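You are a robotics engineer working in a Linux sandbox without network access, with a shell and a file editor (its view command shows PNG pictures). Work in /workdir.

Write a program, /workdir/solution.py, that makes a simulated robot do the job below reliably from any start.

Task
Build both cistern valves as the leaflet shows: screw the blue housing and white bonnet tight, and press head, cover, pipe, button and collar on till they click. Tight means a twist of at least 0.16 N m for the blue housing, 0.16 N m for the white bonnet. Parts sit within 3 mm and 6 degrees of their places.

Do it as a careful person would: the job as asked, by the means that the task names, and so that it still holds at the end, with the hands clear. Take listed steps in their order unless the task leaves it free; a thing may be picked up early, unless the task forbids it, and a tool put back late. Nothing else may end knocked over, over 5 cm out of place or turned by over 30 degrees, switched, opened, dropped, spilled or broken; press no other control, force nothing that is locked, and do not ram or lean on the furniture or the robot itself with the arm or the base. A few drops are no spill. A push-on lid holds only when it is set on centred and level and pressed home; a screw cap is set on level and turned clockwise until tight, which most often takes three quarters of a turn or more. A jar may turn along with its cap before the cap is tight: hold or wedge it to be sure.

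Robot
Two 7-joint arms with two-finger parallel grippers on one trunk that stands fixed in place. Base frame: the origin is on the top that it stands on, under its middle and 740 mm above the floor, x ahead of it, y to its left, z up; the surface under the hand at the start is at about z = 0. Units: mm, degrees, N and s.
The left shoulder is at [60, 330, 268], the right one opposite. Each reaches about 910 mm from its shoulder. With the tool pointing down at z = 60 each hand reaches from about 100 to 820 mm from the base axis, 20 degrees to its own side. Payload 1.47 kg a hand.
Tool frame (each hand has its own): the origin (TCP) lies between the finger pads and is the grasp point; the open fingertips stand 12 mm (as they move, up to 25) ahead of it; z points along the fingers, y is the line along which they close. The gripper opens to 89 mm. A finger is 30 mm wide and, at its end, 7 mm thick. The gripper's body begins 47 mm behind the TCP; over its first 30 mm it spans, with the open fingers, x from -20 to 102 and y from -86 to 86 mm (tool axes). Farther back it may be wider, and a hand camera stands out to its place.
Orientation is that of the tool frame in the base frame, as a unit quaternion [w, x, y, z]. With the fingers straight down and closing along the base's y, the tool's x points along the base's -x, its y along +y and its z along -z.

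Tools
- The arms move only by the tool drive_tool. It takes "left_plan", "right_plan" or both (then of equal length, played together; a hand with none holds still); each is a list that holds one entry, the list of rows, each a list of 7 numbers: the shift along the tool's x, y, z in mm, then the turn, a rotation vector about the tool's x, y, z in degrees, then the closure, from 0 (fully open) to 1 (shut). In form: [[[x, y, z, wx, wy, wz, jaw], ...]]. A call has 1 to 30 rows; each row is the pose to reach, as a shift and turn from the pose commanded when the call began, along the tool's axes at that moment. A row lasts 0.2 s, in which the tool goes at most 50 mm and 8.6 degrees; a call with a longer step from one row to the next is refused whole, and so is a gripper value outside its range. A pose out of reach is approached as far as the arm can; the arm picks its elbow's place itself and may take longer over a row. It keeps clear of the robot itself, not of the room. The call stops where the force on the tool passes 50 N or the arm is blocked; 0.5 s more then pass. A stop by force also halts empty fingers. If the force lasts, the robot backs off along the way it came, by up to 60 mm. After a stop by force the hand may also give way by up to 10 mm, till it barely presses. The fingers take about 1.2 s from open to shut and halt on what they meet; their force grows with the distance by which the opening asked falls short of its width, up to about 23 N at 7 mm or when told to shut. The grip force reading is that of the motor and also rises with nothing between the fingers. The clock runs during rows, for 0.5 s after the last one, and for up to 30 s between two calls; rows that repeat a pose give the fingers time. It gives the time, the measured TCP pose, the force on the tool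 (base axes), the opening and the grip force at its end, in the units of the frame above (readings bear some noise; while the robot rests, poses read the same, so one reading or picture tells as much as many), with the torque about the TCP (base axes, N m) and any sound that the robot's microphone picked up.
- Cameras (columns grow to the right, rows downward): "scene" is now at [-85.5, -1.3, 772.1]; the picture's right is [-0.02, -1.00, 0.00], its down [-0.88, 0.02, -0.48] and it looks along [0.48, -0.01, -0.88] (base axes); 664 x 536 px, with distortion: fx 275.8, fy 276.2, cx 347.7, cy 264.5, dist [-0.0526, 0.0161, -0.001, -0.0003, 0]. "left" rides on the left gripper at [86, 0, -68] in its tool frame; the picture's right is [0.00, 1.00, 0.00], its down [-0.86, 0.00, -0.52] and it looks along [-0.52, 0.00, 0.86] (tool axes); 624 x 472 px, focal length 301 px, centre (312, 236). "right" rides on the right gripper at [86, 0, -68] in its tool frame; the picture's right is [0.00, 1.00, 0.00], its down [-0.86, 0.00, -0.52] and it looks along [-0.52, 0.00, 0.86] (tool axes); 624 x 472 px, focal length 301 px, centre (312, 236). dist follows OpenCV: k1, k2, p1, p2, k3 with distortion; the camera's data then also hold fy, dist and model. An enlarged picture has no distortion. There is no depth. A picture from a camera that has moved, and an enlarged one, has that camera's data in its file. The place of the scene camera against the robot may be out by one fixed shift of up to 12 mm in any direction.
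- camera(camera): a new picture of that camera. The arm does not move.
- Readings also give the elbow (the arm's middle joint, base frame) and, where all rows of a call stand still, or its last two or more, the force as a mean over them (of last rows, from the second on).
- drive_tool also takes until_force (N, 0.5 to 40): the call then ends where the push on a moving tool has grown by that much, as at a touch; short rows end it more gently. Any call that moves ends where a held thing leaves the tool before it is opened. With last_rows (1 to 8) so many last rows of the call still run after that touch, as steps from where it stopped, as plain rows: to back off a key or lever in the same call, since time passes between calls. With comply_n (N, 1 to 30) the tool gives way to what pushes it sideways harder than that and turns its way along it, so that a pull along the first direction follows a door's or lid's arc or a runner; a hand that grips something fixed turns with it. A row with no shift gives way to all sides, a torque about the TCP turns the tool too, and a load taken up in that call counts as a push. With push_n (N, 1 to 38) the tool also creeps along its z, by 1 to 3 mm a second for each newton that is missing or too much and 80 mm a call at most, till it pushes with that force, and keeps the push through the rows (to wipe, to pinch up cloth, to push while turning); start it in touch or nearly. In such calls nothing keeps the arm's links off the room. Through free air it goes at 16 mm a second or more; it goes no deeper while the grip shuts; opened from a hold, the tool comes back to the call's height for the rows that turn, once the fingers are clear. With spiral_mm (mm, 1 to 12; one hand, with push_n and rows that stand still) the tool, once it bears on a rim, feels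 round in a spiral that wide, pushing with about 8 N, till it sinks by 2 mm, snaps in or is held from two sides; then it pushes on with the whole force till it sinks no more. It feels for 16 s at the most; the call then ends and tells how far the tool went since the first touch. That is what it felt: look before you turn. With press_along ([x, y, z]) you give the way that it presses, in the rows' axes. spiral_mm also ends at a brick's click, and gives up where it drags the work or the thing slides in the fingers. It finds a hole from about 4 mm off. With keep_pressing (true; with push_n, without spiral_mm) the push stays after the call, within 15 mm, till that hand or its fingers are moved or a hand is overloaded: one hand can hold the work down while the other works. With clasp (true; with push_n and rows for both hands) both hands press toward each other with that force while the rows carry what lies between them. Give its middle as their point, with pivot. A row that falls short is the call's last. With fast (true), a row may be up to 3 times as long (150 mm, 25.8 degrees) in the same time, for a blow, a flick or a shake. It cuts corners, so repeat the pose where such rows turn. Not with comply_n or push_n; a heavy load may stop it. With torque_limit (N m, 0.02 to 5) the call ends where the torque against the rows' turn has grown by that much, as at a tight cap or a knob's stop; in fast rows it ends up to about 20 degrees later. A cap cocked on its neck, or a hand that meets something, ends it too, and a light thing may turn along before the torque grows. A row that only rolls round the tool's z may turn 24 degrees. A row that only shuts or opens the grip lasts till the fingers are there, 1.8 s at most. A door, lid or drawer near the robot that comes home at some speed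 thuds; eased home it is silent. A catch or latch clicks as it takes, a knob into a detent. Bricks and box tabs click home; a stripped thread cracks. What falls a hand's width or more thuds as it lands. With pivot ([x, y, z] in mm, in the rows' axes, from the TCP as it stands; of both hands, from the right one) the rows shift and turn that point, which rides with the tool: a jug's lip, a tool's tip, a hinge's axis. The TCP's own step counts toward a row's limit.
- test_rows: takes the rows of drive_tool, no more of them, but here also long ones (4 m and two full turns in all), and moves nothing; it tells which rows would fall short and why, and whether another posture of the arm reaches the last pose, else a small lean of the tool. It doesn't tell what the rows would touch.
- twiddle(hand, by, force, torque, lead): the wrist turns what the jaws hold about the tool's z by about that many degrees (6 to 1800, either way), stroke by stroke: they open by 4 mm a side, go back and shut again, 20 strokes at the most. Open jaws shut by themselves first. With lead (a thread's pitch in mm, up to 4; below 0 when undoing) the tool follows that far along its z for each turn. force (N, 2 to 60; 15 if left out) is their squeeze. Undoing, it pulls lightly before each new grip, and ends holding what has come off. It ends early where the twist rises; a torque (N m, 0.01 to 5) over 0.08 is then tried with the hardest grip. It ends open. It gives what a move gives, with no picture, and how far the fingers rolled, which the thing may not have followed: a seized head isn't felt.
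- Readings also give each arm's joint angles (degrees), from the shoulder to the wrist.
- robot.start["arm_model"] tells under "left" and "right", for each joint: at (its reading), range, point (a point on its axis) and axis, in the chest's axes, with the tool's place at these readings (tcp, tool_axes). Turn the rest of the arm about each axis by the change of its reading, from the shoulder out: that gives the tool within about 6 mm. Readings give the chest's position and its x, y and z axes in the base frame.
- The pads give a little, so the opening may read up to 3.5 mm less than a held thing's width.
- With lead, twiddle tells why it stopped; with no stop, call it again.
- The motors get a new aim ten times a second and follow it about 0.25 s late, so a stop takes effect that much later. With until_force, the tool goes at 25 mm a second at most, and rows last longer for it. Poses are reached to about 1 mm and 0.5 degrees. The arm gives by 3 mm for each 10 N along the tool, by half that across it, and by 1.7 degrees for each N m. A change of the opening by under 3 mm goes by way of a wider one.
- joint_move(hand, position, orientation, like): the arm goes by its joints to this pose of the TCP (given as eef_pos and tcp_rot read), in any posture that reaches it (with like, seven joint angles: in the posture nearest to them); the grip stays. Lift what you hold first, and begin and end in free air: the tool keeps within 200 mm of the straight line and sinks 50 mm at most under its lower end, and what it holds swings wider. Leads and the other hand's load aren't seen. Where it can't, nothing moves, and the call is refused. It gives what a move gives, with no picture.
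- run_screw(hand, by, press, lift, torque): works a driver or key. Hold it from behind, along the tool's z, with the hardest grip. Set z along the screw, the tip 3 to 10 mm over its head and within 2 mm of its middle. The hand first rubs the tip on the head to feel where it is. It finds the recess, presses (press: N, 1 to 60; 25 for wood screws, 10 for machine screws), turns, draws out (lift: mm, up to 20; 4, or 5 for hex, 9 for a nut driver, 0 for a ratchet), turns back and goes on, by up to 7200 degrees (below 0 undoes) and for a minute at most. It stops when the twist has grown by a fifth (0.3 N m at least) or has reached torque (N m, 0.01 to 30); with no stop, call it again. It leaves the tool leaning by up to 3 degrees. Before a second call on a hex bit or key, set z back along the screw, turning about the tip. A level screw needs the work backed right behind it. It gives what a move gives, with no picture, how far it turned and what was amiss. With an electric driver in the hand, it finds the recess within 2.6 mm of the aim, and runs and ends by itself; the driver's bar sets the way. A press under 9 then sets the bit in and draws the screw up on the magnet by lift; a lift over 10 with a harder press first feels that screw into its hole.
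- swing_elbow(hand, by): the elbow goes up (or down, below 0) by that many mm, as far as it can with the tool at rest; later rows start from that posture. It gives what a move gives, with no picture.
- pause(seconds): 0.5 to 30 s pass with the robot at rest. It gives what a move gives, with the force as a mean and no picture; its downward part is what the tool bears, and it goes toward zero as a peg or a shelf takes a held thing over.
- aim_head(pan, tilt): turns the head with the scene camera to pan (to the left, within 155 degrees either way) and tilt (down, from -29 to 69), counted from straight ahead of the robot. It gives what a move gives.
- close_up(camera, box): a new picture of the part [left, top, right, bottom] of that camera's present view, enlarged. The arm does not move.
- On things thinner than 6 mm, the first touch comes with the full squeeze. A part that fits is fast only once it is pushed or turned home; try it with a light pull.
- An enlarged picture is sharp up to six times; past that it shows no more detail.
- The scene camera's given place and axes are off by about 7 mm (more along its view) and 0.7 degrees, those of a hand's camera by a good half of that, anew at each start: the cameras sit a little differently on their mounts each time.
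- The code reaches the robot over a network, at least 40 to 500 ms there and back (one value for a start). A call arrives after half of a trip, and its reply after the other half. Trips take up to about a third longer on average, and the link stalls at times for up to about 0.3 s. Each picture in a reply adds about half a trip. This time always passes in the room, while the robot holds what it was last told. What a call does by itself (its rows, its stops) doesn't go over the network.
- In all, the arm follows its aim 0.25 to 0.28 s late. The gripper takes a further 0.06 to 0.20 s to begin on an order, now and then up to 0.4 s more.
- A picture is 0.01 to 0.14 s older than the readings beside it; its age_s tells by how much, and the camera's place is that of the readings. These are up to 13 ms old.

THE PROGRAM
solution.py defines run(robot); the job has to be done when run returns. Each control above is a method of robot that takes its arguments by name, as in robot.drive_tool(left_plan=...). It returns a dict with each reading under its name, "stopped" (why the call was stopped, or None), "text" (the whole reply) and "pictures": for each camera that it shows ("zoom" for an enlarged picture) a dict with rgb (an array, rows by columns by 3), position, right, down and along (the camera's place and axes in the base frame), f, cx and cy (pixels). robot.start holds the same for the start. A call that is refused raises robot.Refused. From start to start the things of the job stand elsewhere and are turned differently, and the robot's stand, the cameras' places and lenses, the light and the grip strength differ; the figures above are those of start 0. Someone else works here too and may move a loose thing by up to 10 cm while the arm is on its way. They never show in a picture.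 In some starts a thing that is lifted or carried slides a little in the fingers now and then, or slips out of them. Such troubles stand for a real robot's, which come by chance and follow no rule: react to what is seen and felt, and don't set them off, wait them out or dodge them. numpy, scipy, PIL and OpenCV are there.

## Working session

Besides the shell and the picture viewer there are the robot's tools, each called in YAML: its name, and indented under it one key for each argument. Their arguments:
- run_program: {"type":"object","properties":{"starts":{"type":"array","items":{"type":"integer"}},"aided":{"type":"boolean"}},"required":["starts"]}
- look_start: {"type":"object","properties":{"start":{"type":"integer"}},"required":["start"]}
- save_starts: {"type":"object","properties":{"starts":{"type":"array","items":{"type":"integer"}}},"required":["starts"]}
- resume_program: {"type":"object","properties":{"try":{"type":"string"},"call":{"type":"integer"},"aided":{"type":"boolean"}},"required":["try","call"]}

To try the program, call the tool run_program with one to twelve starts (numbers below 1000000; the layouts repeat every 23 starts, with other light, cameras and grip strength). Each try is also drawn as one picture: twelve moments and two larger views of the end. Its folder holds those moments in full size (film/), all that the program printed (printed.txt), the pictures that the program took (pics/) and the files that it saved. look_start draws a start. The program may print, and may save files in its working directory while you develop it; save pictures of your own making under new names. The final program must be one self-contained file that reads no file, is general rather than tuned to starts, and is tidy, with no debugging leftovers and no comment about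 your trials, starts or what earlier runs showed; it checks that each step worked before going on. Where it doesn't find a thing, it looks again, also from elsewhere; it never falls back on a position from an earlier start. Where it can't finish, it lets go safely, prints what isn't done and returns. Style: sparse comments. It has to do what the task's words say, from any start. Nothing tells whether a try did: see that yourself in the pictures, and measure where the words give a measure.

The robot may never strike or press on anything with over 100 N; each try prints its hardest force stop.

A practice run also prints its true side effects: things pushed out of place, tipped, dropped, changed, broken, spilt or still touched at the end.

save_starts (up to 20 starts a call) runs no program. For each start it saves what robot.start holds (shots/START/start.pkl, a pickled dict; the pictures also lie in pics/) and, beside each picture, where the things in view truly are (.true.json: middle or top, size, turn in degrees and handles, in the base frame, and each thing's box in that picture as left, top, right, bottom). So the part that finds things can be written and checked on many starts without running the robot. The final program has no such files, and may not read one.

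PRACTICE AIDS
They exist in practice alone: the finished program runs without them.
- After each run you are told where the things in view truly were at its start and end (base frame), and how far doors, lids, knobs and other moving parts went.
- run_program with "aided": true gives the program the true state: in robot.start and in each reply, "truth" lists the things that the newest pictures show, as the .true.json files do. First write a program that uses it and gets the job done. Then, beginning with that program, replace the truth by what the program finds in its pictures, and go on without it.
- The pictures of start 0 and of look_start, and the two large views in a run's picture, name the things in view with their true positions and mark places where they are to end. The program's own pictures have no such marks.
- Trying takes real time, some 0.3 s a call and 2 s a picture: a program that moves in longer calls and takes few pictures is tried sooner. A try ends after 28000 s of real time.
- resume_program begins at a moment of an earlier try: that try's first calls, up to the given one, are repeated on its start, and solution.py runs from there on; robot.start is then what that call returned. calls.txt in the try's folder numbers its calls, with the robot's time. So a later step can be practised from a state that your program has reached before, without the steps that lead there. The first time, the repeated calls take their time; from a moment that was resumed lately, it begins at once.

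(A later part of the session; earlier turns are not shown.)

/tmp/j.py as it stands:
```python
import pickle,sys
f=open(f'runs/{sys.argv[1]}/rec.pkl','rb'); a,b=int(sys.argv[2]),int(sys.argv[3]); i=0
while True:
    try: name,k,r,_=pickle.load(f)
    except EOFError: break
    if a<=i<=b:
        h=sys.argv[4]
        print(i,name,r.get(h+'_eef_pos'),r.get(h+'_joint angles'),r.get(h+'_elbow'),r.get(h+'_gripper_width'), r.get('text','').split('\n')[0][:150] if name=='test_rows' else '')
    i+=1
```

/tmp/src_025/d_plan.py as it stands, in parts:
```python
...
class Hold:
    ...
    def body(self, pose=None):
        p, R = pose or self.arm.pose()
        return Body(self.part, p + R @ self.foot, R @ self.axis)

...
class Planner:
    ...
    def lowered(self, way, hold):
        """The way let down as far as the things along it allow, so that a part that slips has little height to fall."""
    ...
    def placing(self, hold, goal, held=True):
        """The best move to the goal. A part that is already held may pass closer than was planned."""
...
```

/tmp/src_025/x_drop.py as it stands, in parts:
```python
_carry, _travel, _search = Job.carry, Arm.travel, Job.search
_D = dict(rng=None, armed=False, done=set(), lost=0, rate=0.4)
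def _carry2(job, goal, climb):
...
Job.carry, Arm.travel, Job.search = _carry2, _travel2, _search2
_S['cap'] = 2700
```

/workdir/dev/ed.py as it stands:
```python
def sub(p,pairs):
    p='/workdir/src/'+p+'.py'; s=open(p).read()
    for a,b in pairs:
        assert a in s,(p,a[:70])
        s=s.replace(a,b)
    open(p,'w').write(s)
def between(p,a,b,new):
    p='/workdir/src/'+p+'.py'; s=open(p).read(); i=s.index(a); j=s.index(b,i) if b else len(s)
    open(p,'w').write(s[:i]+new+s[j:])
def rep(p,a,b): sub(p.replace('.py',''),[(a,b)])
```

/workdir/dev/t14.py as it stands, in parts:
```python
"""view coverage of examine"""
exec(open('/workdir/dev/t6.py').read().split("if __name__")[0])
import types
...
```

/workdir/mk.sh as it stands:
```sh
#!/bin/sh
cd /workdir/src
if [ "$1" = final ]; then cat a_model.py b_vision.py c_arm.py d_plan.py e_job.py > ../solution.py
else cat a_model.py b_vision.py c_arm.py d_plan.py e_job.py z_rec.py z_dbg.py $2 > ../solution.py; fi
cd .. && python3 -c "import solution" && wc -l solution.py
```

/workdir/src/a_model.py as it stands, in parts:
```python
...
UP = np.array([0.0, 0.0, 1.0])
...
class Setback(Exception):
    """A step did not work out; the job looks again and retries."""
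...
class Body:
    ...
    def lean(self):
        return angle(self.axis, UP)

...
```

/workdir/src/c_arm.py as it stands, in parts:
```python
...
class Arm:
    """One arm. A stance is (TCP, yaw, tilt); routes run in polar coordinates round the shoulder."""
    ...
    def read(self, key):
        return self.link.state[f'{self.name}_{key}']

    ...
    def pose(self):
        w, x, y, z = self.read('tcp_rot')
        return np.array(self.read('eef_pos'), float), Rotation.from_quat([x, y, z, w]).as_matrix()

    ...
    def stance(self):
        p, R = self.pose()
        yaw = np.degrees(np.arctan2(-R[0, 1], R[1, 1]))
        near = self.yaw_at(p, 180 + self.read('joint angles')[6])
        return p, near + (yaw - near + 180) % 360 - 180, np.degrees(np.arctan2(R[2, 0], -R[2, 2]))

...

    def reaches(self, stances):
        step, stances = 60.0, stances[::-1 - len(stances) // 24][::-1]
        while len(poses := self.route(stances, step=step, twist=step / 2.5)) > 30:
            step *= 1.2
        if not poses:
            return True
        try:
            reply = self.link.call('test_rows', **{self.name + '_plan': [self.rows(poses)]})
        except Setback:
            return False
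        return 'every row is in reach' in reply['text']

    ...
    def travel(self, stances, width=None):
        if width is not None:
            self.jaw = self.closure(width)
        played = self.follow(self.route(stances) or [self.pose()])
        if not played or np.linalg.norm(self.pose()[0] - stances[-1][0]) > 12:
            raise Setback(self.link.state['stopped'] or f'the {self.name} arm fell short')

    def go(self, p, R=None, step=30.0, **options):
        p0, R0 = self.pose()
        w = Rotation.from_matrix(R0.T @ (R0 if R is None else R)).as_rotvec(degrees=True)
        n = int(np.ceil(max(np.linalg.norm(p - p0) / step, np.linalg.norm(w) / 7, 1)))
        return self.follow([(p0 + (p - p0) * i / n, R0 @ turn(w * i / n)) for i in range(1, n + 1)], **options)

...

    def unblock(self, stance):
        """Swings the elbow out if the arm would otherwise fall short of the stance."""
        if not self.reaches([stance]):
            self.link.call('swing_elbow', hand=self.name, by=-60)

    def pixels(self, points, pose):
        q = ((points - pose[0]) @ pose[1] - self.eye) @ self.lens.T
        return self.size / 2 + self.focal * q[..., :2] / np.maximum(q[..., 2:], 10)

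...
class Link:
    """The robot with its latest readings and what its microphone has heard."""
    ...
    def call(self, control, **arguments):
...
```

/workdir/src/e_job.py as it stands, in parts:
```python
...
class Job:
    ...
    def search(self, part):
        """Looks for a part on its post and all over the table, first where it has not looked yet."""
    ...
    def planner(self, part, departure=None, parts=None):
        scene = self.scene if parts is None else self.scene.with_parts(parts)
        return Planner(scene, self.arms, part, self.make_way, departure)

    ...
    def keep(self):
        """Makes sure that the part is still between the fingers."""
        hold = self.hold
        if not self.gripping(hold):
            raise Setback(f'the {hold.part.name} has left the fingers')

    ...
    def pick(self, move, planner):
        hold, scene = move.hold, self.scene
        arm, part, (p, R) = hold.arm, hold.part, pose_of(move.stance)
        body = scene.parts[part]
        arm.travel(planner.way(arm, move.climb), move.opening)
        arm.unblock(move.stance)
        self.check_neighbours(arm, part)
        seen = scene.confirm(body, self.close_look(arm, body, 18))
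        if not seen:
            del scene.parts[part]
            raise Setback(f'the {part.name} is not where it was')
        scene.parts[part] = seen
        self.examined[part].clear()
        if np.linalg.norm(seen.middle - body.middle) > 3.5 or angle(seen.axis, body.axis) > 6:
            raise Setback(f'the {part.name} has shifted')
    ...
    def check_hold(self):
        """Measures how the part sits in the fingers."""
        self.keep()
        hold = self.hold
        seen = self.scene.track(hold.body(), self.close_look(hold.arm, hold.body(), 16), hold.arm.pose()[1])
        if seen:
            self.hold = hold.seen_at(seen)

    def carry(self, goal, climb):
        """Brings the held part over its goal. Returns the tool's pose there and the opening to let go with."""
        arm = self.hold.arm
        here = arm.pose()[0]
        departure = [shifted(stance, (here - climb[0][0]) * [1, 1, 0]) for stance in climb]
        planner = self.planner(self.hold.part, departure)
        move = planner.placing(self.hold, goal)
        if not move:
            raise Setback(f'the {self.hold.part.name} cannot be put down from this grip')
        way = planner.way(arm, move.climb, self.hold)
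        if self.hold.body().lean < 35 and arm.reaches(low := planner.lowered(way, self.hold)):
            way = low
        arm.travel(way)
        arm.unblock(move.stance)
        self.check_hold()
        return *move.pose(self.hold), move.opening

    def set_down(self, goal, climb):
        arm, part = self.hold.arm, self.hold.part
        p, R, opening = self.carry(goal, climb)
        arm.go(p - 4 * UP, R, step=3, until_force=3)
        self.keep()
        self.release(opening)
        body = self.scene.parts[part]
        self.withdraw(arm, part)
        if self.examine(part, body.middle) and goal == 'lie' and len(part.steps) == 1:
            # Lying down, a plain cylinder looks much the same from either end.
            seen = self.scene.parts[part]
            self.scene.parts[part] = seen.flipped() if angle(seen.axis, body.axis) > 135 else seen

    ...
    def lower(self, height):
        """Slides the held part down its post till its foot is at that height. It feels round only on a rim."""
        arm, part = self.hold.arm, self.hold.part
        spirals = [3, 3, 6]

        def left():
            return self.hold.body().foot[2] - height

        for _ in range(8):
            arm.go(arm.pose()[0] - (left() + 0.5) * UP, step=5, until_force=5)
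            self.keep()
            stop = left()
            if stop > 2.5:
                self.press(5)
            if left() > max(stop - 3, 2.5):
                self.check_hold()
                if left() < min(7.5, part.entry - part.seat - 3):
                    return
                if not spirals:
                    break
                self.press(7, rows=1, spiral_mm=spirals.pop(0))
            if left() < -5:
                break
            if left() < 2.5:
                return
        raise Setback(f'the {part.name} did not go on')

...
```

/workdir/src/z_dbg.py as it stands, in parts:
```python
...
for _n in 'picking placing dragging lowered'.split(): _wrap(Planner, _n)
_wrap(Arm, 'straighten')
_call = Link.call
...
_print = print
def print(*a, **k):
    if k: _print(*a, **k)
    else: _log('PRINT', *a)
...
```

```bash
cd /workdir; grep -c swing_elbow runs/028_*/calls.txt runs/030_*/calls.txt | tr '\n' ' '; echo; awk '$1>=352 && $1<=360' runs/028_start49/log.txt | cut -c1-220;  awk '$1>=209 && $1<=228' runs/028_start62/log.txt | cut -c1-220; python3 /tmp/j.py 028_start62 212 218 right | cut -c1-150;  python3 /tmp/j.py 028_start78 318 324 right | cut -c1-150; grep -A12 -B12 pop runs/028_start78/log.txt | cut -c1-220
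```

```text
runs/028_start47/calls.txt:0 runs/028_start49/calls.txt:0 runs/028_start53/calls.txt:0 runs/028_start55/calls.txt:0 runs/028_start56/calls.txt:0 runs/028_start58/calls.txt:0 runs/028_start62/calls.txt:0 runs/028_start63/calls.txt:0 runs/028_start65/calls.txt:0 runs/028_start69/calls.txt:0 runs/028_start71/calls.txt:0 runs/028_start78/calls.txt:1 runs/030_start0/calls.txt:1 runs/030_start1/calls.txt:0 runs/030_start16/calls.txt:0 runs/030_start7/calls.txt:0 
 354  667.6   = confirm <head [108.4, 188.7, 0.0] lean 0.0> -> <head [108.4, 188.8, 0.0] lean 0.0>  ag(0.93 0.84 1.00) TRUE [108.0, 189.0] z[0.0, 30.0] tilt 0 
 357  670.9   # drive_tool left hand out of reach, approached as far as the arm can: row 1 (row 1: joint 2, 4 at its end (1 is at the shoulder); short by 5.0 mm and 1.0 degrees)
 358  672.6  < pick -> None <head [109.0, 187.9, -0.0] lean 0.0> F[0.4, -0.2, 0.0] w56.7 g27.3 (13s)
 358  672.6  > fit (([104.5, 186.5, 72.2] 30.00 -12.00) ([104.5, 186.5, 243.6] 30.00 -12.00) ([208.4, 126.5, 243.6] 30.00 -12.00) ([208.4, 126.5, 243.6] 30.00 -12.00))
 359  672.6   = placing <hold left [2.3, 0.0, 37.4] -12.1> post -> <move <hold left [2.3, 0.0, 37.4] -12.1> ([193.2, 154.7, 177.0] 70.00 -12.14) open 73 c4> refusals 0 
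 359  672.6   = lowered -> [15] [18, 35, 60, 171, 171, 171, 171, 183, 183, 183, 177, 177, 177, 177, 168] 
 211  284.5   = placing <hold right [0.0, 0.0, 33.9] 0.0> post -> <move <hold right [0.0, 0.0, 33.9] 0.0> ([294.0, -144.8, 166.9] -70.17 0.00) open 58 c2> refusals 0 
 211  284.5  = picking <bonnet [220.5, -204.0, 0.0] lean 0.0> post -> <move <hold right [0.0, 0.0, 33.9] 0.0> ([220.5, -204.0, 33.9] -180.17 0.00) open 58 c4> refusals 0 (7s)
 211  284.5  > pick <move <hold right [0.0, 0.0, 33.9] 0.0> ([220.5, -204.0, 33.9] -180.17 0.00) open 58 c4> .
 215  289.7   = confirm <bonnet [220.5, -204.0, 0.0] lean 0.0> -> <bonnet [220.7, -204.8, 0.0] lean 0.0>  ag(0.89 0.50 0.87) TRUE [222.0, -204.0] z[0.0, 46.0] tilt 0 
 217  292.5   # drive_tool right hand out of reach, approached as far as the arm can: row 1 (row 1: the arm would meet the robot's body; short by 11.0 mm and 0.0 degrees)
 218  293.3   # drive_tool right hand out of reach, approached as far as the arm can: row 1 (row 1: the arm would meet the robot's body; short by 14.0 mm and 0.0 degrees)
 218  293.3  ! pick the hand did not reach the bonnet
 218  293.3 ! step the hand did not reach the bonnet
 218  293.3 PRINT Setback: the hand did not reach the bonnet
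 218  293.3 > recover
 220  295.2 > step bonnet
 222  295.2   = placing <hold right [0.0, 0.0, 33.9] 0.0> post -> <move <hold right [0.0, 0.0, 33.9] 0.0> ([294.0, -144.8, 166.9] -70.17 0.00) open 58 c2> refusals 1 
 222  295.2  = picking <bonnet [220.7, -204.8, 0.0] lean 0.0> post -> <move <hold right [0.0, 0.0, 33.9] 0.0> ([220.7, -204.8, 33.9] -0.17 0.00) open 58 c4> refusals 1 
 222  295.2  > pick <move <hold right [0.0, 0.0, 33.9] 0.0> ([220.7, -204.8, 33.9] -0.17 0.00) open 58 c4> .
 227  303.7   = confirm <bonnet [220.7, -204.8, 0.0] lean 0.0> -> <bonnet [221.1, -204.6, 0.0] lean 0.0>  ag(0.86 0.91 1.00) TRUE [222.0, -204.0] z[0.0, 46.0] tilt 0 
212 drive_tool [220.4, -203.2, 84.8] [16.3, -49.7, 31.3, 177.7, 30.3, 51.9, 17.8] [-135.2, -354.7, 490.8] 57.4 
213 test_rows None None None None every row is in reach
214 camera None None None None 
215 close_up None None None None 
216 drive_tool [221.3, -205.4, 46.6] [23.6, -35.8, 24.0, 180.9, 24.4, 35.0, 23.6] [-71.2, -362.1, 533.8] 57.4 
217 drive_tool [221.1, -205.1, 46.8] [23.8, -36.0, 24.1, 181.0, 24.5, 35.0, 23.6] [-71.1, -367.9, 532.7] 57.4 
218 drive_tool [221.2, -205.1, 46.9] [23.8, -36.0, 24.1, 181.0, 24.5, 35.0, 23.6] [-71.1, -367.9, 532.7] 57.4 
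318 test_rows None None None None every row is in reach
319 test_rows None None None None every row is in reach
320 drive_tool [174.1, -176.7, 85.7] [37.2, -54.9, 25.2, 180.7, 25.5, 54.0, -83.1] [-123.5, -443.1, 475.3] 58.0 
321 test_rows None None None None right hand would fall short: row 1 (row 1: the arm would meet the robot's body; short by 50.0 mm and 0.0 degrees; an
322 swing_elbow [174.2, -176.7, 85.6] [37.1, -54.7, 25.2, 180.6, 25.4, 54.0, -83.1] [-123.1, -439.7, 479.7] 58.0 
323 camera None None None None 
324 close_up None None None None 
 465  766.4   = placing <hold left [18.1, 0.0, 110.2] -12.0> post -> <move <hold left [18.1, 0.0, 110.2] -12.0> ([244.0, 204.8, 207.5] 89.95 -12.00) open 24 c4> refusals 0 
 465  766.4  = picking <rod [368.9, 78.0, 6.0] lean 0.0> post -> <move <hold left [18.1, 0.0, 110.2] -12.0> ([367.1, 73.1, 117.5] 69.95 -12.00) open 24 c2> refusals 0 
 465  766.4  > pick <move <hold left [18.1, 0.0, 110.2] -12.0> ([367.1, 73.1, 117.5] 69.95 -12.00) open 24 c2> .
 469  769.9   = confirm <rod [368.9, 78.0, 6.0] lean 0.0> -> <rod [369.1, 77.6, 6.0] lean 0.0>  ag(0.88 0.63 0.78) TRUE [370.0, 78.0] z[6.0, 112.0] tilt 0 
 473  774.8  < pick -> None <rod [370.1, 77.3, 6.0] lean 0.1> F[0.1, 0.2, 0.3] w8.0 g27.6 (8s)
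 473  774.8  > fit (([367.1, 73.1, 154.3] 69.95 -12.00) ([367.1, 73.1, 320.8] 69.95 -12.00))
 474  774.8   = placing <hold left [17.7, 0.0, 110.2] -11.7> post -> <move <hold left [17.7, 0.0, 110.2] -11.7> ([244.0, 205.0, 207.5] 89.95 -11.69) open 24 c4> refusals 0 
 474  774.8   = lowered -> [12] [24, 43, 65, 77, 77, 89, 101, 197, 197, 197, 190, 190] 
 478  778.6   = track <rod [246.4, 210.8, 190.0] lean 0.2> -> None  ag(0.60 0.43 1.00) TRUE [246.0, 211.0] z[190.0, 296.0] tilt 0 
 480  781.4    # drive_tool stopped in row 4 (left hand): the force on the tool changed by as much as was asked; the commanded pose now lies on the row's line, as far along as the tool got
 481  782.8    = press 5 -> None <rod [242.8, 209.5, 165.3] lean 0.1> F[2.2, 0.4, -0.8] w8.0 g28.0 
 482  782.8    = track <rod [242.8, 209.5, 165.3] lean 0.1> -> None  ag(0.70 0.40 1.00) TRUE [243.0, 210.0] z[165.0, 271.0] tilt 1 
 483  808.0     # drive_tool the left tool went since the first touch: [0.2, 0.6, -0.9] | heard: pop
 483  808.0    = press 7 {'rows': 1, 'spiral_mm': 3} -> None <rod [244.0, 209.1, 95.1] lean 0.4> F[1.0, -0.9, 6.2] w8.0 g27.8 (36s)
 483  808.0   = lower 96.00 -> None <rod [244.0, 209.1, 95.1] lean 0.4> F[1.0, -0.9, 6.2] w8.0 g27.8 (41s)
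 486  810.7   = find_on_post rod (.) -> True <rod [244.0, 209.5, 96.5] lean 0.0> ag(0.81 0.43 0.39) TRUE [245.0, 211.0] z[96.0, 202.0] tilt 0 
 486  810.7 > step head
 490  812.7   = placing <hold left [2.7, 0.0, 34.5] -12.0> post -> <move <hold left [2.7, 0.0, 34.5] -12.0> ([244.0, 205.5, 174.3] 89.95 -12.00) open 73 c4> refusals 0 
 490  812.7  = picking <head [244.5, 210.5, 139.5] lean 0.0> post -> <move <hold left [2.7, 0.0, 34.5] -12.0> ([244.5, 206.0, 173.8] 89.95 -12.00) open 73 c4> refusals 0 
 490  812.7  > pick <move <hold left [2.7, 0.0, 34.5] -12.0> ([244.5, 206.0, 173.8] 89.95 -12.00) open 73 c4> .
 494  814.6   = confirm <head [244.5, 210.5, 139.5] lean 0.0> -> <head [243.8, 211.9, 139.5] lean 0.0>  ag(0.75 0.78 0.82) TRUE [245.0, 210.0] z[141.0, 171.0] tilt 0 
 498  820.2  < pick -> None <head [244.3, 211.9, 139.5] lean 0.1> F[1.4, 0.2, 1.7] w56.9 g27.0 (8s)
 498  820.2  > fit
 499  821.6     # drive_tool heard: snap
 499  821.6    = press 9 -> None <head [245.1, 211.9, 138.5] lean 0.4> F[0.8, 1.7, 9.4] w56.9 g27.4 
```

```bash
cd /workdir; python3 - <<'E'
import glob,re
for f in sorted(glob.glob('runs/02[3-8]*/log.txt')):
    L=open(f).read().split('\n')
    for i,l in enumerate(L):
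        if 'spiral_mm' in l and '= press' in l:
            j=max(k for k in range(i) if '= press 5' in L[k])
            g=lambda s:re.search(r'<(\w+).*?([-\d.]+)\] lean.*F(\[.*?\])',s).groups()
            a,b=g(L[j]),g(l); dt=float(l.split()[1])-float(L[i-2].split()[1])
            print(f[5:16],a[0],a[1],a[2],'->',b[1],round(dt,1), end=' ; ' if i%2 else '\n')
E
```

```text
023_start24 seal 94.1 [-1.5, 0.0, 2.9] -> 46.1 7.9 ; 023_start24 diaphragm 157.4 [0.0, -1.2, 3.3] -> 145.0 4.1
023_start24 head 146.9 [-2.9, 0.2, 4.6] -> 140.4 2.6 ; 023_start24 rod 169.4 [-1.9, 0.8, 5.5] -> 97.0 8.8
023_start26 seal 94.0 [-1.0, 2.4, 2.4] -> 46.0 6.5
023_start26 diaphragm 156.8 [-1.7, 0.5, 5.4] -> 144.5 4.2
023_start26 bonnet 151.8 [0.5, -0.8, 3.7] -> 142.1 3.1
023_start28 seal 67.3 [2.2, 1.6, 1.6] -> 45.1 10.4
026_start46 diaphragm 157.1 [1.0, 1.2, 4.5] -> 144.9 8.4 ; 026_start48 seal 93.5 [-0.1, -3.7, 3.9] -> 46.7 6.9 ; 026_start48 diaphragm 156.7 [-1.9, 1.2, 6.4] -> 144.4 18.7
026_start48 cover 176.2 [-2.7, 2.8, 5.9] -> 169.0 2.8
026_start50 strainer 144.6 [-2.6, -0.8, 5.4] -> 124.5 6.4 ; 026_start54 strainer 142.3 [-2.1, -0.5, 5.4] -> 124.4 6.7
026_start54 pipe 43.7 [0.8, 2.1, 3.4] -> 30.1 3.8 ; 026_start55 seal 94.3 [-2.1, 1.8, 4.8] -> 46.9 8.3
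026_start55 diaphragm 156.0 [-0.4, 1.3, 4.8] -> 144.4 4.0 ; 026_start55 bonnet 152.4 [-0.2, -0.9, 4.2] -> 142.5 3.9
026_start55 head 145.9 [-0.8, 2.6, 5.2] -> 139.6 7.3 ; 026_start57 diaphragm 156.8 [-2.2, -1.9, 5.2] -> 144.8 4.5 ; 026_start57 cover 176.1 [-1.8, -2.4, 4.3] -> 168.7 2.7 ; 026_start57 head 147.4 [-2.2, -3.1, 5.3] -> 140.3 3.3
026_start57 pipe 42.9 [-1.0, -1.6, 4.3] -> 29.7 3.4
026_start57 rod 167.8 [-1.5, -2.5, 5.7] -> 95.8 9.1
026_start59 collar 168.6 [-2.1, 0.8, 4.7] -> 159.7 4.7 ; 026_start60 pipe 42.9 [1.7, -1.5, 2.8] -> 29.8 3.8
026_start61 seal 93.1 [-1.7, 1.3, 6.4] -> 46.4 8.6 ; 026_start64 head 147.1 [-2.9, 2.8, 4.5] -> 139.8 3.6 ; 026_start64 collar 170.1 [0.3, 2.0, 5.5] -> 160.1 4.6 ; 028_start47 seal 93.7 [-1.7, -0.5, 2.5] -> 45.9 7.2 ; 028_start47 head 145.4 [-2.5, 1.4, 4.2] -> 139.7 3.6 ; 028_start49 seal 55.7 [3.6, -0.5, 1.5] -> 45.1 19.4
028_start49 diaphragm 157.2 [0.0, 1.2, 4.8] -> 144.8 5.3 ; 028_start53 seal 93.5 [0.4, 1.6, 2.8] -> 46.0 11.3 ; 028_start53 diaphragm 156.2 [-0.9, 0.1, 4.1] -> 144.6 13.5 ; 028_start53 head 145.8 [-1.8, 1.9, 4.9] -> 140.2 4.2 ; 028_start55 seal 93.3 [-2.8, 2.9, 4.9] -> 45.7 20.8
028_start55 diaphragm 156.3 [0.3, 0.6, 4.3] -> 144.8 3.5
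028_start55 pipe 43.5 [-1.1, 2.8, 5.5] -> 30.1 4.0
028_start56 seal 93.7 [-0.7, 1.9, 5.4] -> 46.6 7.5 ; 028_start63 seal 80.7 [1.2, 1.1, 1.9] -> 45.5 23.7 ; 028_start63 strainer 143.1 [-0.4, 2.7, 5.7] -> 124.7 4.5
028_start65 seal 93.5 [-4.7, -3.7, 4.7] -> 47.5 7.4 ; 028_start65 piston 92.8 [-3.5, -1.5, 5.2] -> 60.5 5.9
028_start65 head 147.1 [-4.7, -2.6, 5.1] -> 139.9 3.5 ; 028_start65 pipe 41.9 [-0.1, -0.3, -0.2] -> 29.9 3.0 ; 028_start65 spring 201.6 [-0.4, 0.1, 5.3] -> 170.1 6.7 ; 028_start69 bonnet 152.1 [-1.3, -1.1, 5.1] -> 141.2 18.2
028_start71 seal 93.7 [-3.1, 1.6, 5.1] -> 46.6 7.8 ; 028_start71 cover 176.3 [-1.9, 1.6, 5.1] -> 169.0 2.4 ; 028_start78 seal 95.3 [1.2, 2.8, 5.0] -> 46.0 9.2
028_start78 pipe 44.3 [2.0, 0.9, 3.5] -> 30.2 5.2 ; 028_start78 rod 165.3 [2.2, 0.4, -0.8] -> 95.1 25.2 ; 
```

```bash
cd /workdir; cat > /tmp/e.py <<'E'
import sys; sys.path.insert(0,'/workdir/dev')
from ed import *
between('c_arm','    def unblock(','    def pixels(','''    def can_sink(self, stance):
        """Whether the arm can go on down to the stance, if need be with its elbow swung out."""
        if self.reaches([stance], step=10.0):
            return True
        here = self.pose()[0]
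        self.go(here + 40 * UP)
        self.link.call('swing_elbow', hand=self.name, by=-60)
        self.go(here)
        return self.reaches([stance], step=10.0)

''')
rep('c_arm','''    def reaches(self, stances):
        step, stances = 60.0, stances[::-1 - len(stances) // 24][::-1]''','''    def reaches(self, stances, step=60.0):
        stances = stances[::-1 - len(stances) // 24][::-1]''')
rep('e_job','''        arm.unblock(move.stance)
        self.check_neighbours''','''        if not arm.can_sink(move.stance):
            self.misses.append((arm, move.stance))
            raise Setback(f'the {arm.name} arm cannot get down to the {part.name}')
        self.check_neighbours''')
between('e_job','''        move = planner.placing(self.hold, goal)
        if not move:''','    def set_down(','''        while move := planner.placing(self.hold, goal):
            way = planner.way(arm, move.climb, self.hold)
            if self.hold.body().lean < 35 and arm.reaches(low := planner.lowered(way, self.hold)):
                way = low
            arm.travel(way)
            if arm.can_sink(move.stance):
                self.check_hold()
                return *move.pose(self.hold), move.opening
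            planner.refusals.append((arm, move.stance))
            planner.departure = move.climb
        raise Setback(f'the {self.hold.part.name} cannot be put down from this grip')

''')
rep('e_job','''        arm.go(p - 4 * UP, R, step=3, until_force=3)
        self.keep()
''','''        if arm.go(p - 4 * UP, R, step=3, until_force=3) and arm.pose()[0][2] > p[2] + 2:
            raise Setback(f'the {part.name} did not get down to the table')
        self.keep()
''')
rep('e_job','''            if left() > max(stop - 3, 2.5):''','''            if left() > max(stop - 3, 2.5) and arm.read('contact_force')[2] > 2:''')
E
python3 /tmp/e.py; sed -i "s/^_wrap(Arm, 'straighten')/_wrap(Arm, 'straighten'); _wrap(Arm, 'can_sink')/" src/z_dbg.py; cat > src/x_probe.py <<'E'


def run(robot):
    link = Link(robot); arm = Arm(link, 'right')
    p, yaw, tilt = arm.stance()
    goal = (np.array([p[0], p[1], 33.9]), yaw, tilt)
    _print(arm.read('joint angles'), arm.can_sink(goal), arm.read('joint angles'), arm.read('elbow'), arm.read('eef_pos'))
    arm.go(goal[0] + 25 * UP, step=10); _print(arm.read('eef_pos'), arm.read('joint angles'))
E
./mk.sh dev x_probe.py
```

```text
2029 solution.py
```

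resume_program:
  try: "028_start78"
  call: 320

```text
start 78: the program ran to its end; ended at 436 s after 7 calls; force stops 0; side effects: none; picture: runs/031_start78/film.png
truly, at the start (base frame, mm): black flush seal middle [353.0, 339.0, 5.0], turned -67.0 degrees; white piston middle [213.0, 371.0, 44.0], turned 42.0 degrees; yellow float middle [366.0, 532.0, 15.0], turned -155.0 degrees; orange push rod middle [370.0, 78.0, 59.0], turned -90.0 degrees; button spring middle [183.0, 289.0, 11.0], turned -22.0 degrees; teal float middle [374.0, -107.0, 23.0], turned -21.0 degrees; brass strainer middle [269.0, 19.0, 17.0], turned 70.0 degrees; red diaphragm middle [165.0, 245.0, 5.0], turned 151.0 degrees; blue housing middle [390.0, 234.0, 59.0], turned -53.0 degrees; grey valve head middle [453.0, 17.0, 15.0], turned 125.0 degrees; chrome push button middle [263.0, 602.0, 9.0], turned 11.0 degrees; button collar middle [271.0, 472.0, 21.0], turned -38.0 degrees; white bonnet middle [175.0, -174.0, 23.0], turned 4.0 degrees; green cover middle [337.0, -238.0, 9.0], turned 92.0 degrees; purple refill pipe middle [174.0, 54.0, 30.0], turned -46.0 degrees; leaflet middle [629.0, 123.0, 133.0], turned -89.0 degrees
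truly, at the end (base frame, mm): black flush seal middle [245.0, 209.0, 51.0], turned -147.0 degrees; white piston middle [245.0, 209.0, 99.0], turned -59.0 degrees; yellow float middle [245.0, 208.0, 76.0], turned -152.0 degrees; orange push rod middle [370.0, 78.0, 59.0], turned -90.0 degrees; button spring middle [183.0, 289.0, 11.0], turned -22.0 degrees; teal float middle [245.0, 106.0, 83.0], turned -19.0 degrees; brass strainer middle [244.0, 105.0, 142.0], turned 40.0 degrees; red diaphragm middle [244.0, 105.0, 150.0], turned 39.0 degrees; blue housing middle [390.0, 234.0, 59.0], turned -53.0 degrees; grey valve head middle [453.0, 17.0, 15.0], turned 125.0 degrees; chrome push button middle [263.0, 602.0, 9.0], turned 11.0 degrees; button collar middle [271.0, 472.0, 21.0], turned -38.0 degrees; white bonnet middle [175.0, -174.0, 23.0], turned 4.0 degrees; green cover middle [337.0, -238.0, 9.0], turned 92.0 degrees; purple refill pipe middle [174.0, 54.0, 30.0], turned -46.0 degrees
[37.2, -54.9, 25.2, 180.7, 25.5, 54.0, -83.1] True [90.6, -67.2, -51.7, 177.7, -50.9, 68.6, -31.2] [103.9, -587.4, 410.2] [173.0, -175.7, 85.2]
[174.6, -176.7, 58.8] [90.4, -60.9, -58.7, 179.2, -58.3, 61.2, -30.2]
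```

```bash
cd /workdir; cat runs/02[3-9]*/log.txt runs/03*/log.txt | grep -o 'heard: [a-z, ]*' | sort | uniq -c; ./mk.sh final; python3 -m pyflakes solution.py 2>&1 | head; awk 'length>120{print FILENAME":"FNR": "length}' src/[a-e]_*.py | wc -l; awk 'length>120{print FNR": "$0}' src/a_model.py src/b_vision.py
```

```text
      1 heard: pop
     81 heard: snap
     48 heard: snap 
      2 heard: thud 
1931 solution.py
python3.13: No module named pyflakes
47
203:         return np.array([[*self.foot + low * self.axis, *self.axis, r, top - low] for r, low, top in self.shape.sections])
207:         return any(((z > low - 1) & (z < top) & (np.hypot(x, y) < r + margin)).any() for r, low, top in self.shape.sections)
212:         radii = [self.shape.socket if isinstance(self.shape, Part) else 0] + [s[0] for s in sections] + [self.shape.bore]
213:         spread = lambda a, b: np.linspace(a + margin, b - margin, int((b - a) / spacing) + 2) if b - a > 2 * margin else [(a + b) / 2]
294:         u, y = (a.ravel() for a in np.meshgrid(np.linspace(0, 1, int(height / spacing)), np.linspace(-0.51, 0.51, int(width / spacing))))
110:         corners = [np.stack(np.meshgrid(*box.reshape(3, 2)), -1).reshape(-1, 3) for box in self.fingers[[0, 1, 2, 5, 6, 7]]]
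283:         own = 1.0 if shape.shiny else 0.3 + 0.7 * np.minimum(2 * cv2.dilate(view.likeness(shape.colour), np.ones((7, 7))), 1)
323:         scores = np.where((bottoms > -2) & (bottoms < PLATE_TOP + 14), sum(edges.evidence(body) for edges in maps), -np.inf)
360:         return [(image[i, j], self.grid[i, j].astype(float)) for i, j in tops[np.argsort(-image[tuple(tops.T)])[:count]]]
364:         image = cv2.GaussianBlur(self.gather(shape.colour, 0.7 * shape.height), (0, 0), max(0.7 * shape.radius / self.CELL, 0.8))
470:         bodies = [other for other in self.things(body.shape) if isinstance(other, Body) and other.foot[2] < PLATE_TOP - 1]
481:         return score >= 1 and all(other in self.parts.values() and self.judge(other, views) < 0.85 * score for other in self.overlapped(body))
486:         rests = [rest for rest in body.shape.rests() if abs(rest[0] - body.lean) < 25 or abs(rest[0] + body.lean - 180) < 25]
489:                 for lean, height in rests for flip in range(1 + (1 < lean < 179)) if lean < 135 or not body.shape.reversible]
498:         free = [refine(body, views, others, FREE, (4.0, 3.0, 2.0, 1.2)) for body in rough_poses(part, middle, views, 8, 10)]
500:         flat = [refine(rest, views, others, SLIDE_AND_TURN, (3.0, 2.0, 1.2)) for _, body in free for rest in self.at_rest(body)]
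501:         for _, body in sorted(free + [(1.2 * evidence(body, views, others), body) for body in flat], key=lambda pair: -pair[0]):
540:         like = (view.texture() if part.shiny else 0.25 + 0.75 * view.likeness(part.colour)) * (1 - view.likeness('table'))
558:         certain = self.with_parts({other: body for other, body in self.parts.items() if self.is_started(other) or not other.plain})
574:         body = refine(body.moved(shift), [view], others, SLIDE if not 4 < body.lean < 176 else SLIDE_AND_TURN, (1.5, 1.0, 0.7))
583:         shifts = np.array([[x, y, z] for x in np.arange(-9, 9.1, 0.75) for y in (-0.6, 0, 0.6) for z in np.arange(-16, 8.1, 0.5)])
621:         return bool(body) and apart(body.middle, self.home(part).foot) < 4 and body.lean < 4.5 and body.foot[2] < part.entry - 3
```

```bash
cd /workdir; awk 'length>120{print FNR": "$0}' src/c_arm.py src/d_plan.py src/e_job.py; python3 - <<'E'
import ast,re,collections
s=open('solution.py').read(); t=ast.parse(s); words=collections.Counter(re.findall(r'\w+',s))
for n in ast.walk(t):
    if isinstance(n,(ast.FunctionDef,ast.ClassDef)) and words[n.name]<2: print('unused',n.name)
    if isinstance(n,ast.Name) and isinstance(n.ctx,ast.Store) and words[n.id]<2: print('unused var',n.id)
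    if isinstance(n,ast.alias) and words[(n.asname or n.name)]<2: print('unused import',n.name)
    if isinstance(n,ast.FunctionDef):
        body=ast.unparse(n); w=collections.Counter(re.findall(r'\w+',body))
        for a in n.args.args:
            if w[a.arg]<2 and a.arg!='self': print('unused arg',n.name,a.arg)
        for m in ast.walk(n):
            if isinstance(m,ast.Name) and isinstance(m.ctx,ast.Store) and w[m.id]<2 and m.id!='_': print('unused local',n.name,m.id)
E
```

```text
19:         picture, (p, R) = link.robot.start['pictures'].get(name) or link.call('camera', camera=name)['pictures'][name], self.pose()
20:         self.eye, self.lens = (picture['position'] - p) @ R, np.array([picture[k] for k in ('right', 'down', 'along')]) @ R
84:         free = [apart(point + shifts, centre) >= radius for point in (p, p - WRIST * R[:, 2]) for centre, radius in keep_off]
146:             self.link.call('joint_move', hand=self.name, position=self.read('eef_pos'), orientation=self.read('tcp_rot'), like=like)
67:     out = np.maximum(np.hypot(q[:, 0], q[:, 1]) - body.shape.radius, abs(q[:, 2] - body.shape.height / 2) - body.shape.height / 2)
94:     radius, reach, elbow_room = arm.radius(wrist), np.linalg.norm(wrist - arm.base - 268 * UP), apart(wrist, arm.neighbour)
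98:     crowding = max(0, 150 - arm.radius(p + R @ [100, 0, -80])) / 30 + max(0, 300 - min(elbow_room, apart(p, arm.neighbour))) / 25
166:         if len(refused) > 30 or any(apart(s[0], p) < 25 and abs(s[1] - yaw) < 16 and abs(s[2] - tilt) < 6 for s in refused):
187:         return min((0.25 * max(0, 12 - gap) + max(0, 4 - gap) + (extra < 16), width + extra) for extra, gap in zip((8, 16), gaps[1:]))
198:                         yield abs(lean) / 12 + 0.8 * rank + abs(x) / 8 + max(0, abs(x) - 9) / 2 + 0.6 * max(0, 7 - top + height), Hold(arm, part, foot, lean)
248:                 rated.append((max(0, 90 - gap) / 15 + sum(max(0, abs(a.radius(spot) - 400) - 90) / 40 for a in (arm, other)), len(rated), spot))
256:                 stance = hold.stance(spot * [1, 1, 0] + z * UP - heading(yaw) * np.sin(np.radians(tip)) * self.part.height / 2, yaw, tip)
266:             mating, cloud = (np.concatenate([skin for (_, skin), pick in zip(self.skins, side) if pick]) for side in (own, ~own))
274:         options = [(cost + more, stance) for cost, spot in spots for more, stance in self.stances(hold, goal, spot, slack)]
281:         least = min((cost for cost, _ in self.stances(hold, goal, self.scene.post(self.part.post).foot)), default=np.inf)
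285:         """The best grasp, other than the misses, from which the body can go on to the goal; if square, along its axis."""
332:                             if 8 < arm.side * (stance[1] - arm.bearing(p)) < 345 and (effort := strain(arm, stance)) < np.inf:
10: CIRCLE = (((30, 60, 10), (120, 90, 60, 30)), ((140, 110, 170), (180, 155, 205)), ((250, 220, 285, 320), (240, 270, 300, 330)))
35:         return self.look(arm, np.concatenate([body.skin(15.0) + shift for shift in margin * np.r_[np.eye(3), -np.eye(3)]]))
58:                 if arm.sees(points.mean(0), way[-1], self.scene.fixed) and planner.clears(arm, way, None) and arm.reaches(way):
114:                 return self.find_again([body for body in scene.overlapped(scene.parts[part]) if body in scene.parts.values()])
127:         gone = [body for other, body in scene.parts.items() if other is not part and not scene.is_started(other) and scene.denies(body, view)]
188:         top = max(thing.top for thing in self.scene.things() if isinstance(thing, Body) and apart(thing.middle, body.middle) < 8)
375:                 planner = self.planner(body.shape, parts={part: rest for part, rest in parts.items() if rest is not other})
438:         return [part for part in PARTS if not (self.scene.is_home(part) and (part.joint == 'loose' or part in self.secured))]
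unused local fit_of_shifts pixels
unused arg outline eye
```

```bash
cd /workdir; sed -i "s/rate=0.4/rate=0.3/; s/_S\['cap'\] = 2700/_S['cap'] = 4000/" src/x_drop.py; ./mk.sh dev x_drop.py; rm -rf /tmp/src_032; cp -r src /tmp/src_032
```

```text
2049 solution.py
```

run_program:
  starts: [70,72,73,75,77,80,82,84]
  aided: true

```text
start 70: the program ran to its end; ended at 1815 s after 1148 calls; force stops 0; side effects: none; picture: runs/032_start70/film.png
truly, at the start (base frame, mm): black flush seal middle [389.0, 238.0, 5.0], turned 178.0 degrees; white piston middle [402.0, 491.0, 44.0], turned 34.0 degrees; orange push rod middle [420.0, 128.0, 59.0], turned -90.0 degrees; button spring middle [520.0, 60.0, 11.0], turned -82.0 degrees; teal float middle [501.0, 233.0, 23.0], turned -58.0 degrees; brass strainer middle [203.0, 170.0, 17.0], turned 152.0 degrees; red diaphragm middle [104.0, -74.0, 5.0], turned -14.0 degrees; blue housing middle [410.0, 394.0, 59.0], turned 150.0 degrees; grey valve head middle [168.0, 255.0, 15.0], turned -50.0 degrees; button collar middle [303.0, 484.0, 21.0], turned 89.0 degrees; white bonnet middle [301.0, -24.0, 23.0], turned 44.0 degrees; green cover middle [461.0, -26.0, 9.0], turned 104.0 degrees; purple refill pipe middle [318.0, -111.0, 30.0], turned 112.0 degrees; leaflet middle [675.0, 247.0, 133.0], turned -86.0 degrees
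truly, at the end (base frame, mm): teal float middle [296.0, 155.0, 83.0], turned -93.0 degrees; blue housing middle [295.0, 260.0, 89.0], turned 129.0 degrees; grey valve head middle [295.0, 260.0, 155.0], turned -30.0 degrees; chrome push button middle [295.0, 260.0, 202.0], turned 161.0 degrees; button collar middle [295.0, 260.0, 181.0], turned 39.0 degrees; white bonnet middle [295.0, 155.0, 156.0], turned 73.0 degrees; green cover middle [295.0, 155.0, 178.0], turned -96.0 degrees; purple refill pipe middle [295.0, 100.0, 60.0], turned -5.0 degrees
0 undone

start 72: the program ran to its end; ended at 1205 s after 751 calls; force stops 0; side effects: none; picture: runs/032_start72/film.png
truly, at the start (base frame, mm): white piston middle [354.0, 361.0, 44.0], turned -174.0 degrees; yellow float middle [228.0, 300.0, 15.0], turned -45.0 degrees; orange push rod middle [320.0, 28.0, 59.0], turned -90.0 degrees; button spring middle [175.0, -94.0, 11.0], turned 80.0 degrees; teal float middle [25.0, -136.0, 23.0], turned -55.0 degrees; brass strainer middle [294.0, -241.0, 17.0], turned -67.0 degrees; red diaphragm middle [372.0, 167.0, 5.0], turned 169.0 degrees; blue housing middle [8.0, 171.0, 59.0], turned 160.0 degrees; grey valve head middle [108.0, 189.0, 15.0], turned -62.0 degrees; button collar middle [313.0, 545.0, 21.0], turned 109.0 degrees; white bonnet middle [397.0, 39.0, 23.0], turned 22.0 degrees; green cover middle [264.0, -146.0, 9.0], turned 168.0 degrees; purple refill pipe middle [96.0, -62.0, 30.0], turned -81.0 degrees; leaflet middle [570.0, 52.0, 133.0], turned -92.0 degrees
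truly, at the end (base frame, mm): teal float middle [195.0, 54.0, 83.0], turned -25.0 degrees; blue housing middle [195.0, 160.0, 89.0], turned -129.0 degrees; grey valve head middle [195.0, 160.0, 155.0], turned -22.0 degrees; chrome push button middle [195.0, 159.0, 202.0], turned -164.0 degrees; button collar middle [195.0, 160.0, 181.0], turned 19.0 degrees; white bonnet middle [195.0, 55.0, 156.0], turned 51.0 degrees; green cover middle [195.0, 55.0, 178.0], turned -162.0 degrees; purple refill pipe middle [195.0, 0.0, 60.0], turned -130.0 degrees
0 undone

start 73: the program ran to its end; ended at 2359 s after 1348 calls; force stops 0; side effects: none; picture: runs/032_start73/film.png
truly, at the start (base frame, mm): black flush seal middle [67.0, 122.0, 5.0], turned 53.0 degrees; white piston middle [138.0, 20.0, 44.0], turned -87.0 degrees; yellow float middle [366.0, 104.0, 15.0], turned 104.0 degrees; orange push rod middle [420.0, -72.0, 59.0], turned -90.0 degrees; button spring middle [436.0, 68.0, 11.0], turned -107.0 degrees; teal float middle [169.0, -140.0, 23.0], turned 175.0 degrees; brass strainer middle [379.0, -151.0, 17.0], turned 41.0 degrees; red diaphragm middle [448.0, 214.0, 5.0], turned 135.0 degrees; blue housing middle [362.0, 192.0, 59.0], turned 122.0 degrees; grey valve head middle [416.0, 291.0, 15.0], turned -113.0 degrees; chrome push button middle [512.0, -167.0, 9.0], turned -45.0 degrees; button collar middle [410.0, 410.0, 21.0], turned -67.0 degrees; white bonnet middle [369.0, 11.0, 23.0], turned -157.0 degrees; green cover middle [185.0, -325.0, 9.0], turned 178.0 degrees; purple refill pipe middle [225.0, 47.0, 30.0], turned -4.0 degrees; leaflet middle [692.0, -55.0, 133.0], turned -102.0 degrees
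truly, at the end (base frame, mm): teal float middle [296.0, -45.0, 83.0], turned 162.0 degrees; blue housing middle [295.0, 60.0, 89.0], turned -124.0 degrees; grey valve head middle [295.0, 60.0, 155.0], turned -152.0 degrees; chrome push button middle [295.0, 60.0, 202.0], turned -5.0 degrees; button collar middle [295.0, 60.0, 181.0], turned 105.0 degrees; white bonnet middle [295.0, -45.0, 156.0], turned 146.0 degrees; green cover middle [295.0, -45.0, 178.0], turned -158.0 degrees; purple refill pipe middle [295.0, -100.0, 60.0], turned 125.0 degrees
0 undone

start 75: the program ran to its end; ended at 1049 s after 622 calls; force stops 0; side effects: none; picture: runs/032_start75/film.png
truly, at the start (base frame, mm): black flush seal middle [254.0, 74.0, 5.0], turned -83.0 degrees; white piston middle [345.0, 118.0, 44.0], turned 118.0 degrees; yellow float middle [215.0, 281.0, 15.0], turned -170.0 degrees; orange push rod middle [420.0, -172.0, 59.0], turned -90.0 degrees; button spring middle [169.0, -233.0, 11.0], turned -81.0 degrees; teal float middle [208.0, -70.0, 23.0], turned -87.0 degrees; brass strainer middle [382.0, -28.0, 17.0], turned -45.0 degrees; red diaphragm middle [424.0, -334.0, 5.0], turned 155.0 degrees; blue housing middle [360.0, 212.0, 59.0], turned -6.0 degrees; grey valve head middle [114.0, 174.0, 15.0], turned 56.0 degrees; chrome push button middle [563.0, 255.0, 9.0], turned 57.0 degrees; button collar middle [201.0, 155.0, 21.0], turned 98.0 degrees; white bonnet middle [451.0, -7.0, 23.0], turned -14.0 degrees; green cover middle [296.0, -330.0, 9.0], turned 162.0 degrees; purple refill pipe middle [357.0, -127.0, 30.0], turned 118.0 degrees; leaflet middle [675.0, -112.0, 133.0], turned -84.0 degrees
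truly, at the end (base frame, mm): teal float middle [295.0, -146.0, 83.0], turned -147.0 degrees; blue housing middle [295.0, -40.0, 89.0], turned -38.0 degrees; grey valve head middle [295.0, -40.0, 155.0], turned -14.0 degrees; chrome push button middle [295.0, -40.0, 202.0], turned 15.0 degrees; button collar middle [295.0, -40.0, 181.0], turned 89.0 degrees; white bonnet middle [295.0, -145.0, 156.0], turned -67.0 degrees; green cover middle [295.0, -145.0, 178.0], turned -158.0 degrees; purple refill pipe middle [295.0, -200.0, 60.0], turned 98.0 degrees
0 undone

start 77: the program ran to its end; ended at 2187 s after 1208 calls; force stops 0; side effects: none; picture: runs/032_start77/film.png
truly, at the start (base frame, mm): black flush seal middle [217.0, 135.0, 5.0], turned -8.0 degrees; white piston middle [436.0, 135.0, 44.0], turned 45.0 degrees; yellow float middle [166.0, -64.0, 15.0], turned -95.0 degrees; orange push rod middle [370.0, -222.0, 59.0], turned -90.0 degrees; button spring middle [341.0, -359.0, 11.0], turned -140.0 degrees; teal float middle [91.0, -200.0, 23.0], turned 151.0 degrees; brass strainer middle [361.0, -62.0, 17.0], turned 156.0 degrees; red diaphragm middle [315.0, -418.0, 5.0], turned -167.0 degrees; blue housing middle [187.0, 270.0, 59.0], turned -99.0 degrees; grey valve head middle [396.0, 278.0, 15.0], turned 27.0 degrees; chrome push button middle [111.0, 161.0, 9.0], turned -41.0 degrees; button collar middle [207.0, 38.0, 21.0], turned 144.0 degrees; white bonnet middle [450.0, -137.0, 23.0], turned 179.0 degrees; green cover middle [378.0, -497.0, 9.0], turned 135.0 degrees; purple refill pipe middle [459.0, -218.0, 30.0], turned -28.0 degrees; leaflet middle [629.0, -98.0, 133.0], turned -92.0 degrees
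truly, at the end (base frame, mm): orange push rod middle [370.0, -222.0, 59.0], turned -90.0 degrees; button spring middle [341.0, -359.0, 11.0], turned -140.0 degrees; teal float middle [246.0, -195.0, 83.0], turned 173.0 degrees; blue housing middle [245.0, -90.0, 89.0], turned 86.0 degrees; grey valve head middle [245.0, -90.0, 155.0], turned -34.0 degrees; chrome push button middle [111.0, 161.0, 9.0], turned -41.0 degrees; button collar middle [207.0, 38.0, 21.0], turned 144.0 degrees; white bonnet middle [245.0, -195.0, 156.0], turned -169.0 degrees; green cover middle [245.0, -195.0, 178.0], turned -152.0 degrees; purple refill pipe middle [131.0, -294.0, 12.0], turned 171.0 degrees
5 undone

start 80: the program ran to its end; ended at 954 s after 558 calls; force stops 0; side effects: none; picture: runs/032_start80/film.png
truly, at the start (base frame, mm): black flush seal middle [482.0, 235.0, 5.0], turned -114.0 degrees; white piston middle [246.0, 96.0, 44.0], turned -164.0 degrees; yellow float middle [306.0, 307.0, 15.0], turned -18.0 degrees; orange push rod middle [420.0, -122.0, 59.0], turned -90.0 degrees; button spring middle [402.0, 70.0, 11.0], turned 148.0 degrees; teal float middle [172.0, -387.0, 23.0], turned 125.0 degrees; brass strainer middle [456.0, -276.0, 17.0], turned -124.0 degrees; red diaphragm middle [280.0, -214.0, 5.0], turned 149.0 degrees; blue housing middle [404.0, -5.0, 59.0], turned 160.0 degrees; grey valve head middle [332.0, 139.0, 15.0], turned 28.0 degrees; chrome push button middle [189.0, 262.0, 9.0], turned 179.0 degrees; button collar middle [166.0, 86.0, 21.0], turned 17.0 degrees; white bonnet middle [196.0, -221.0, 23.0], turned -95.0 degrees; green cover middle [338.0, -274.0, 9.0], turned -10.0 degrees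; purple refill pipe middle [383.0, -84.0, 30.0], turned -56.0 degrees; leaflet middle [647.0, -81.0, 133.0], turned -79.0 degrees
truly, at the end (base frame, mm): teal float middle [295.0, -96.0, 83.0], turned -156.0 degrees; blue housing middle [295.0, 10.0, 89.0], turned 160.0 degrees; grey valve head middle [295.0, 10.0, 155.0], turned 26.0 degrees; chrome push button middle [296.0, 10.0, 202.0], turned 89.0 degrees; button collar middle [295.0, 10.0, 181.0], turned 38.0 degrees; white bonnet middle [295.0, -95.0, 156.0], turned -75.0 degrees; green cover middle [295.0, -95.0, 178.0], turned 29.0 degrees; purple refill pipe middle [295.0, -150.0, 60.0], turned 104.0 degrees
0 undone

start 82: the program ran to its end; ended at 1264 s after 829 calls; force stops 0; side effects: none; picture: runs/032_start82/film.png
truly, at the start (base frame, mm): black flush seal middle [481.0, 261.0, 5.0], turned 163.0 degrees; white piston middle [405.0, 284.0, 44.0], turned 150.0 degrees; orange push rod middle [420.0, 128.0, 59.0], turned -90.0 degrees; button spring middle [173.0, 281.0, 11.0], turned 84.0 degrees; teal float middle [473.0, 127.0, 23.0], turned 79.0 degrees; brass strainer middle [306.0, -26.0, 17.0], turned -141.0 degrees; red diaphragm middle [264.0, -36.0, 5.0], turned -167.0 degrees; blue housing middle [531.0, 549.0, 59.0], turned 69.0 degrees; grey valve head middle [338.0, 426.0, 15.0], turned -19.0 degrees; chrome push button middle [294.0, 520.0, 9.0], turned 178.0 degrees; button collar middle [427.0, 444.0, 21.0], turned -62.0 degrees; white bonnet middle [90.0, -145.0, 23.0], turned 41.0 degrees; green cover middle [376.0, 201.0, 9.0], turned -49.0 degrees; purple refill pipe middle [163.0, 36.0, 30.0], turned 37.0 degrees; leaflet middle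 [651.0, 127.0, 133.0], turned -82.0 degrees
truly, at the end (base frame, mm): button spring middle [148.0, 284.0, 8.0], turned 34.0 degrees; teal float middle [294.0, 155.0, 83.0], turned 139.0 degrees; blue housing middle [295.0, 260.0, 89.0], turned 27.0 degrees; chrome push button middle [294.0, 520.0, 9.0], turned 178.0 degrees; white bonnet middle [295.0, 155.0, 156.0], turned -21.0 degrees; green cover middle [295.0, 155.0, 178.0], turned -158.0 degrees; purple refill pipe middle [295.0, 100.0, 60.0], turned -134.0 degrees
CRASH
3 undone

start 84: the program ran to its end; ended at 1386 s after 871 calls; force stops 0; side effects: none; picture: runs/032_start84/film.png
truly, at the start (base frame, mm): black flush seal middle [88.0, 201.0, 5.0], turned -121.0 degrees; orange push rod middle [370.0, 78.0, 59.0], turned -90.0 degrees; button spring middle [453.0, 496.0, 11.0], turned -175.0 degrees; teal float middle [279.0, -91.0, 23.0], turned -84.0 degrees; brass strainer middle [129.0, -41.0, 17.0], turned 124.0 degrees; red diaphragm middle [349.0, 169.0, 5.0], turned -143.0 degrees; blue housing middle [248.0, 467.0, 59.0], turned 155.0 degrees; grey valve head middle [321.0, 285.0, 15.0], turned 13.0 degrees; chrome push button middle [339.0, 436.0, 9.0], turned -46.0 degrees; button collar middle [470.0, 380.0, 21.0], turned 42.0 degrees; white bonnet middle [88.0, -118.0, 23.0], turned 162.0 degrees; green cover middle [101.0, 120.0, 9.0], turned -66.0 degrees; purple refill pipe middle [406.0, -189.0, 30.0], turned -44.0 degrees; leaflet middle [605.0, 71.0, 133.0], turned -108.0 degrees
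truly, at the end (base frame, mm): teal float middle [245.0, 106.0, 83.0], turned -75.0 degrees; blue housing middle [245.0, 210.0, 89.0], turned 93.0 degrees; grey valve head middle [245.0, 210.0, 155.0], turned -96.0 degrees; chrome push button middle [245.0, 210.0, 202.0], turned -96.0 degrees; button collar middle [245.0, 210.0, 181.0], turned -101.0 degrees; white bonnet middle [245.0, 105.0, 156.0], turned 162.0 degrees; green cover middle [245.0, 105.0, 178.0], turned -96.0 degrees; purple refill pipe middle [245.0, 50.0, 60.0], turned -81.0 degrees
0 undone
```

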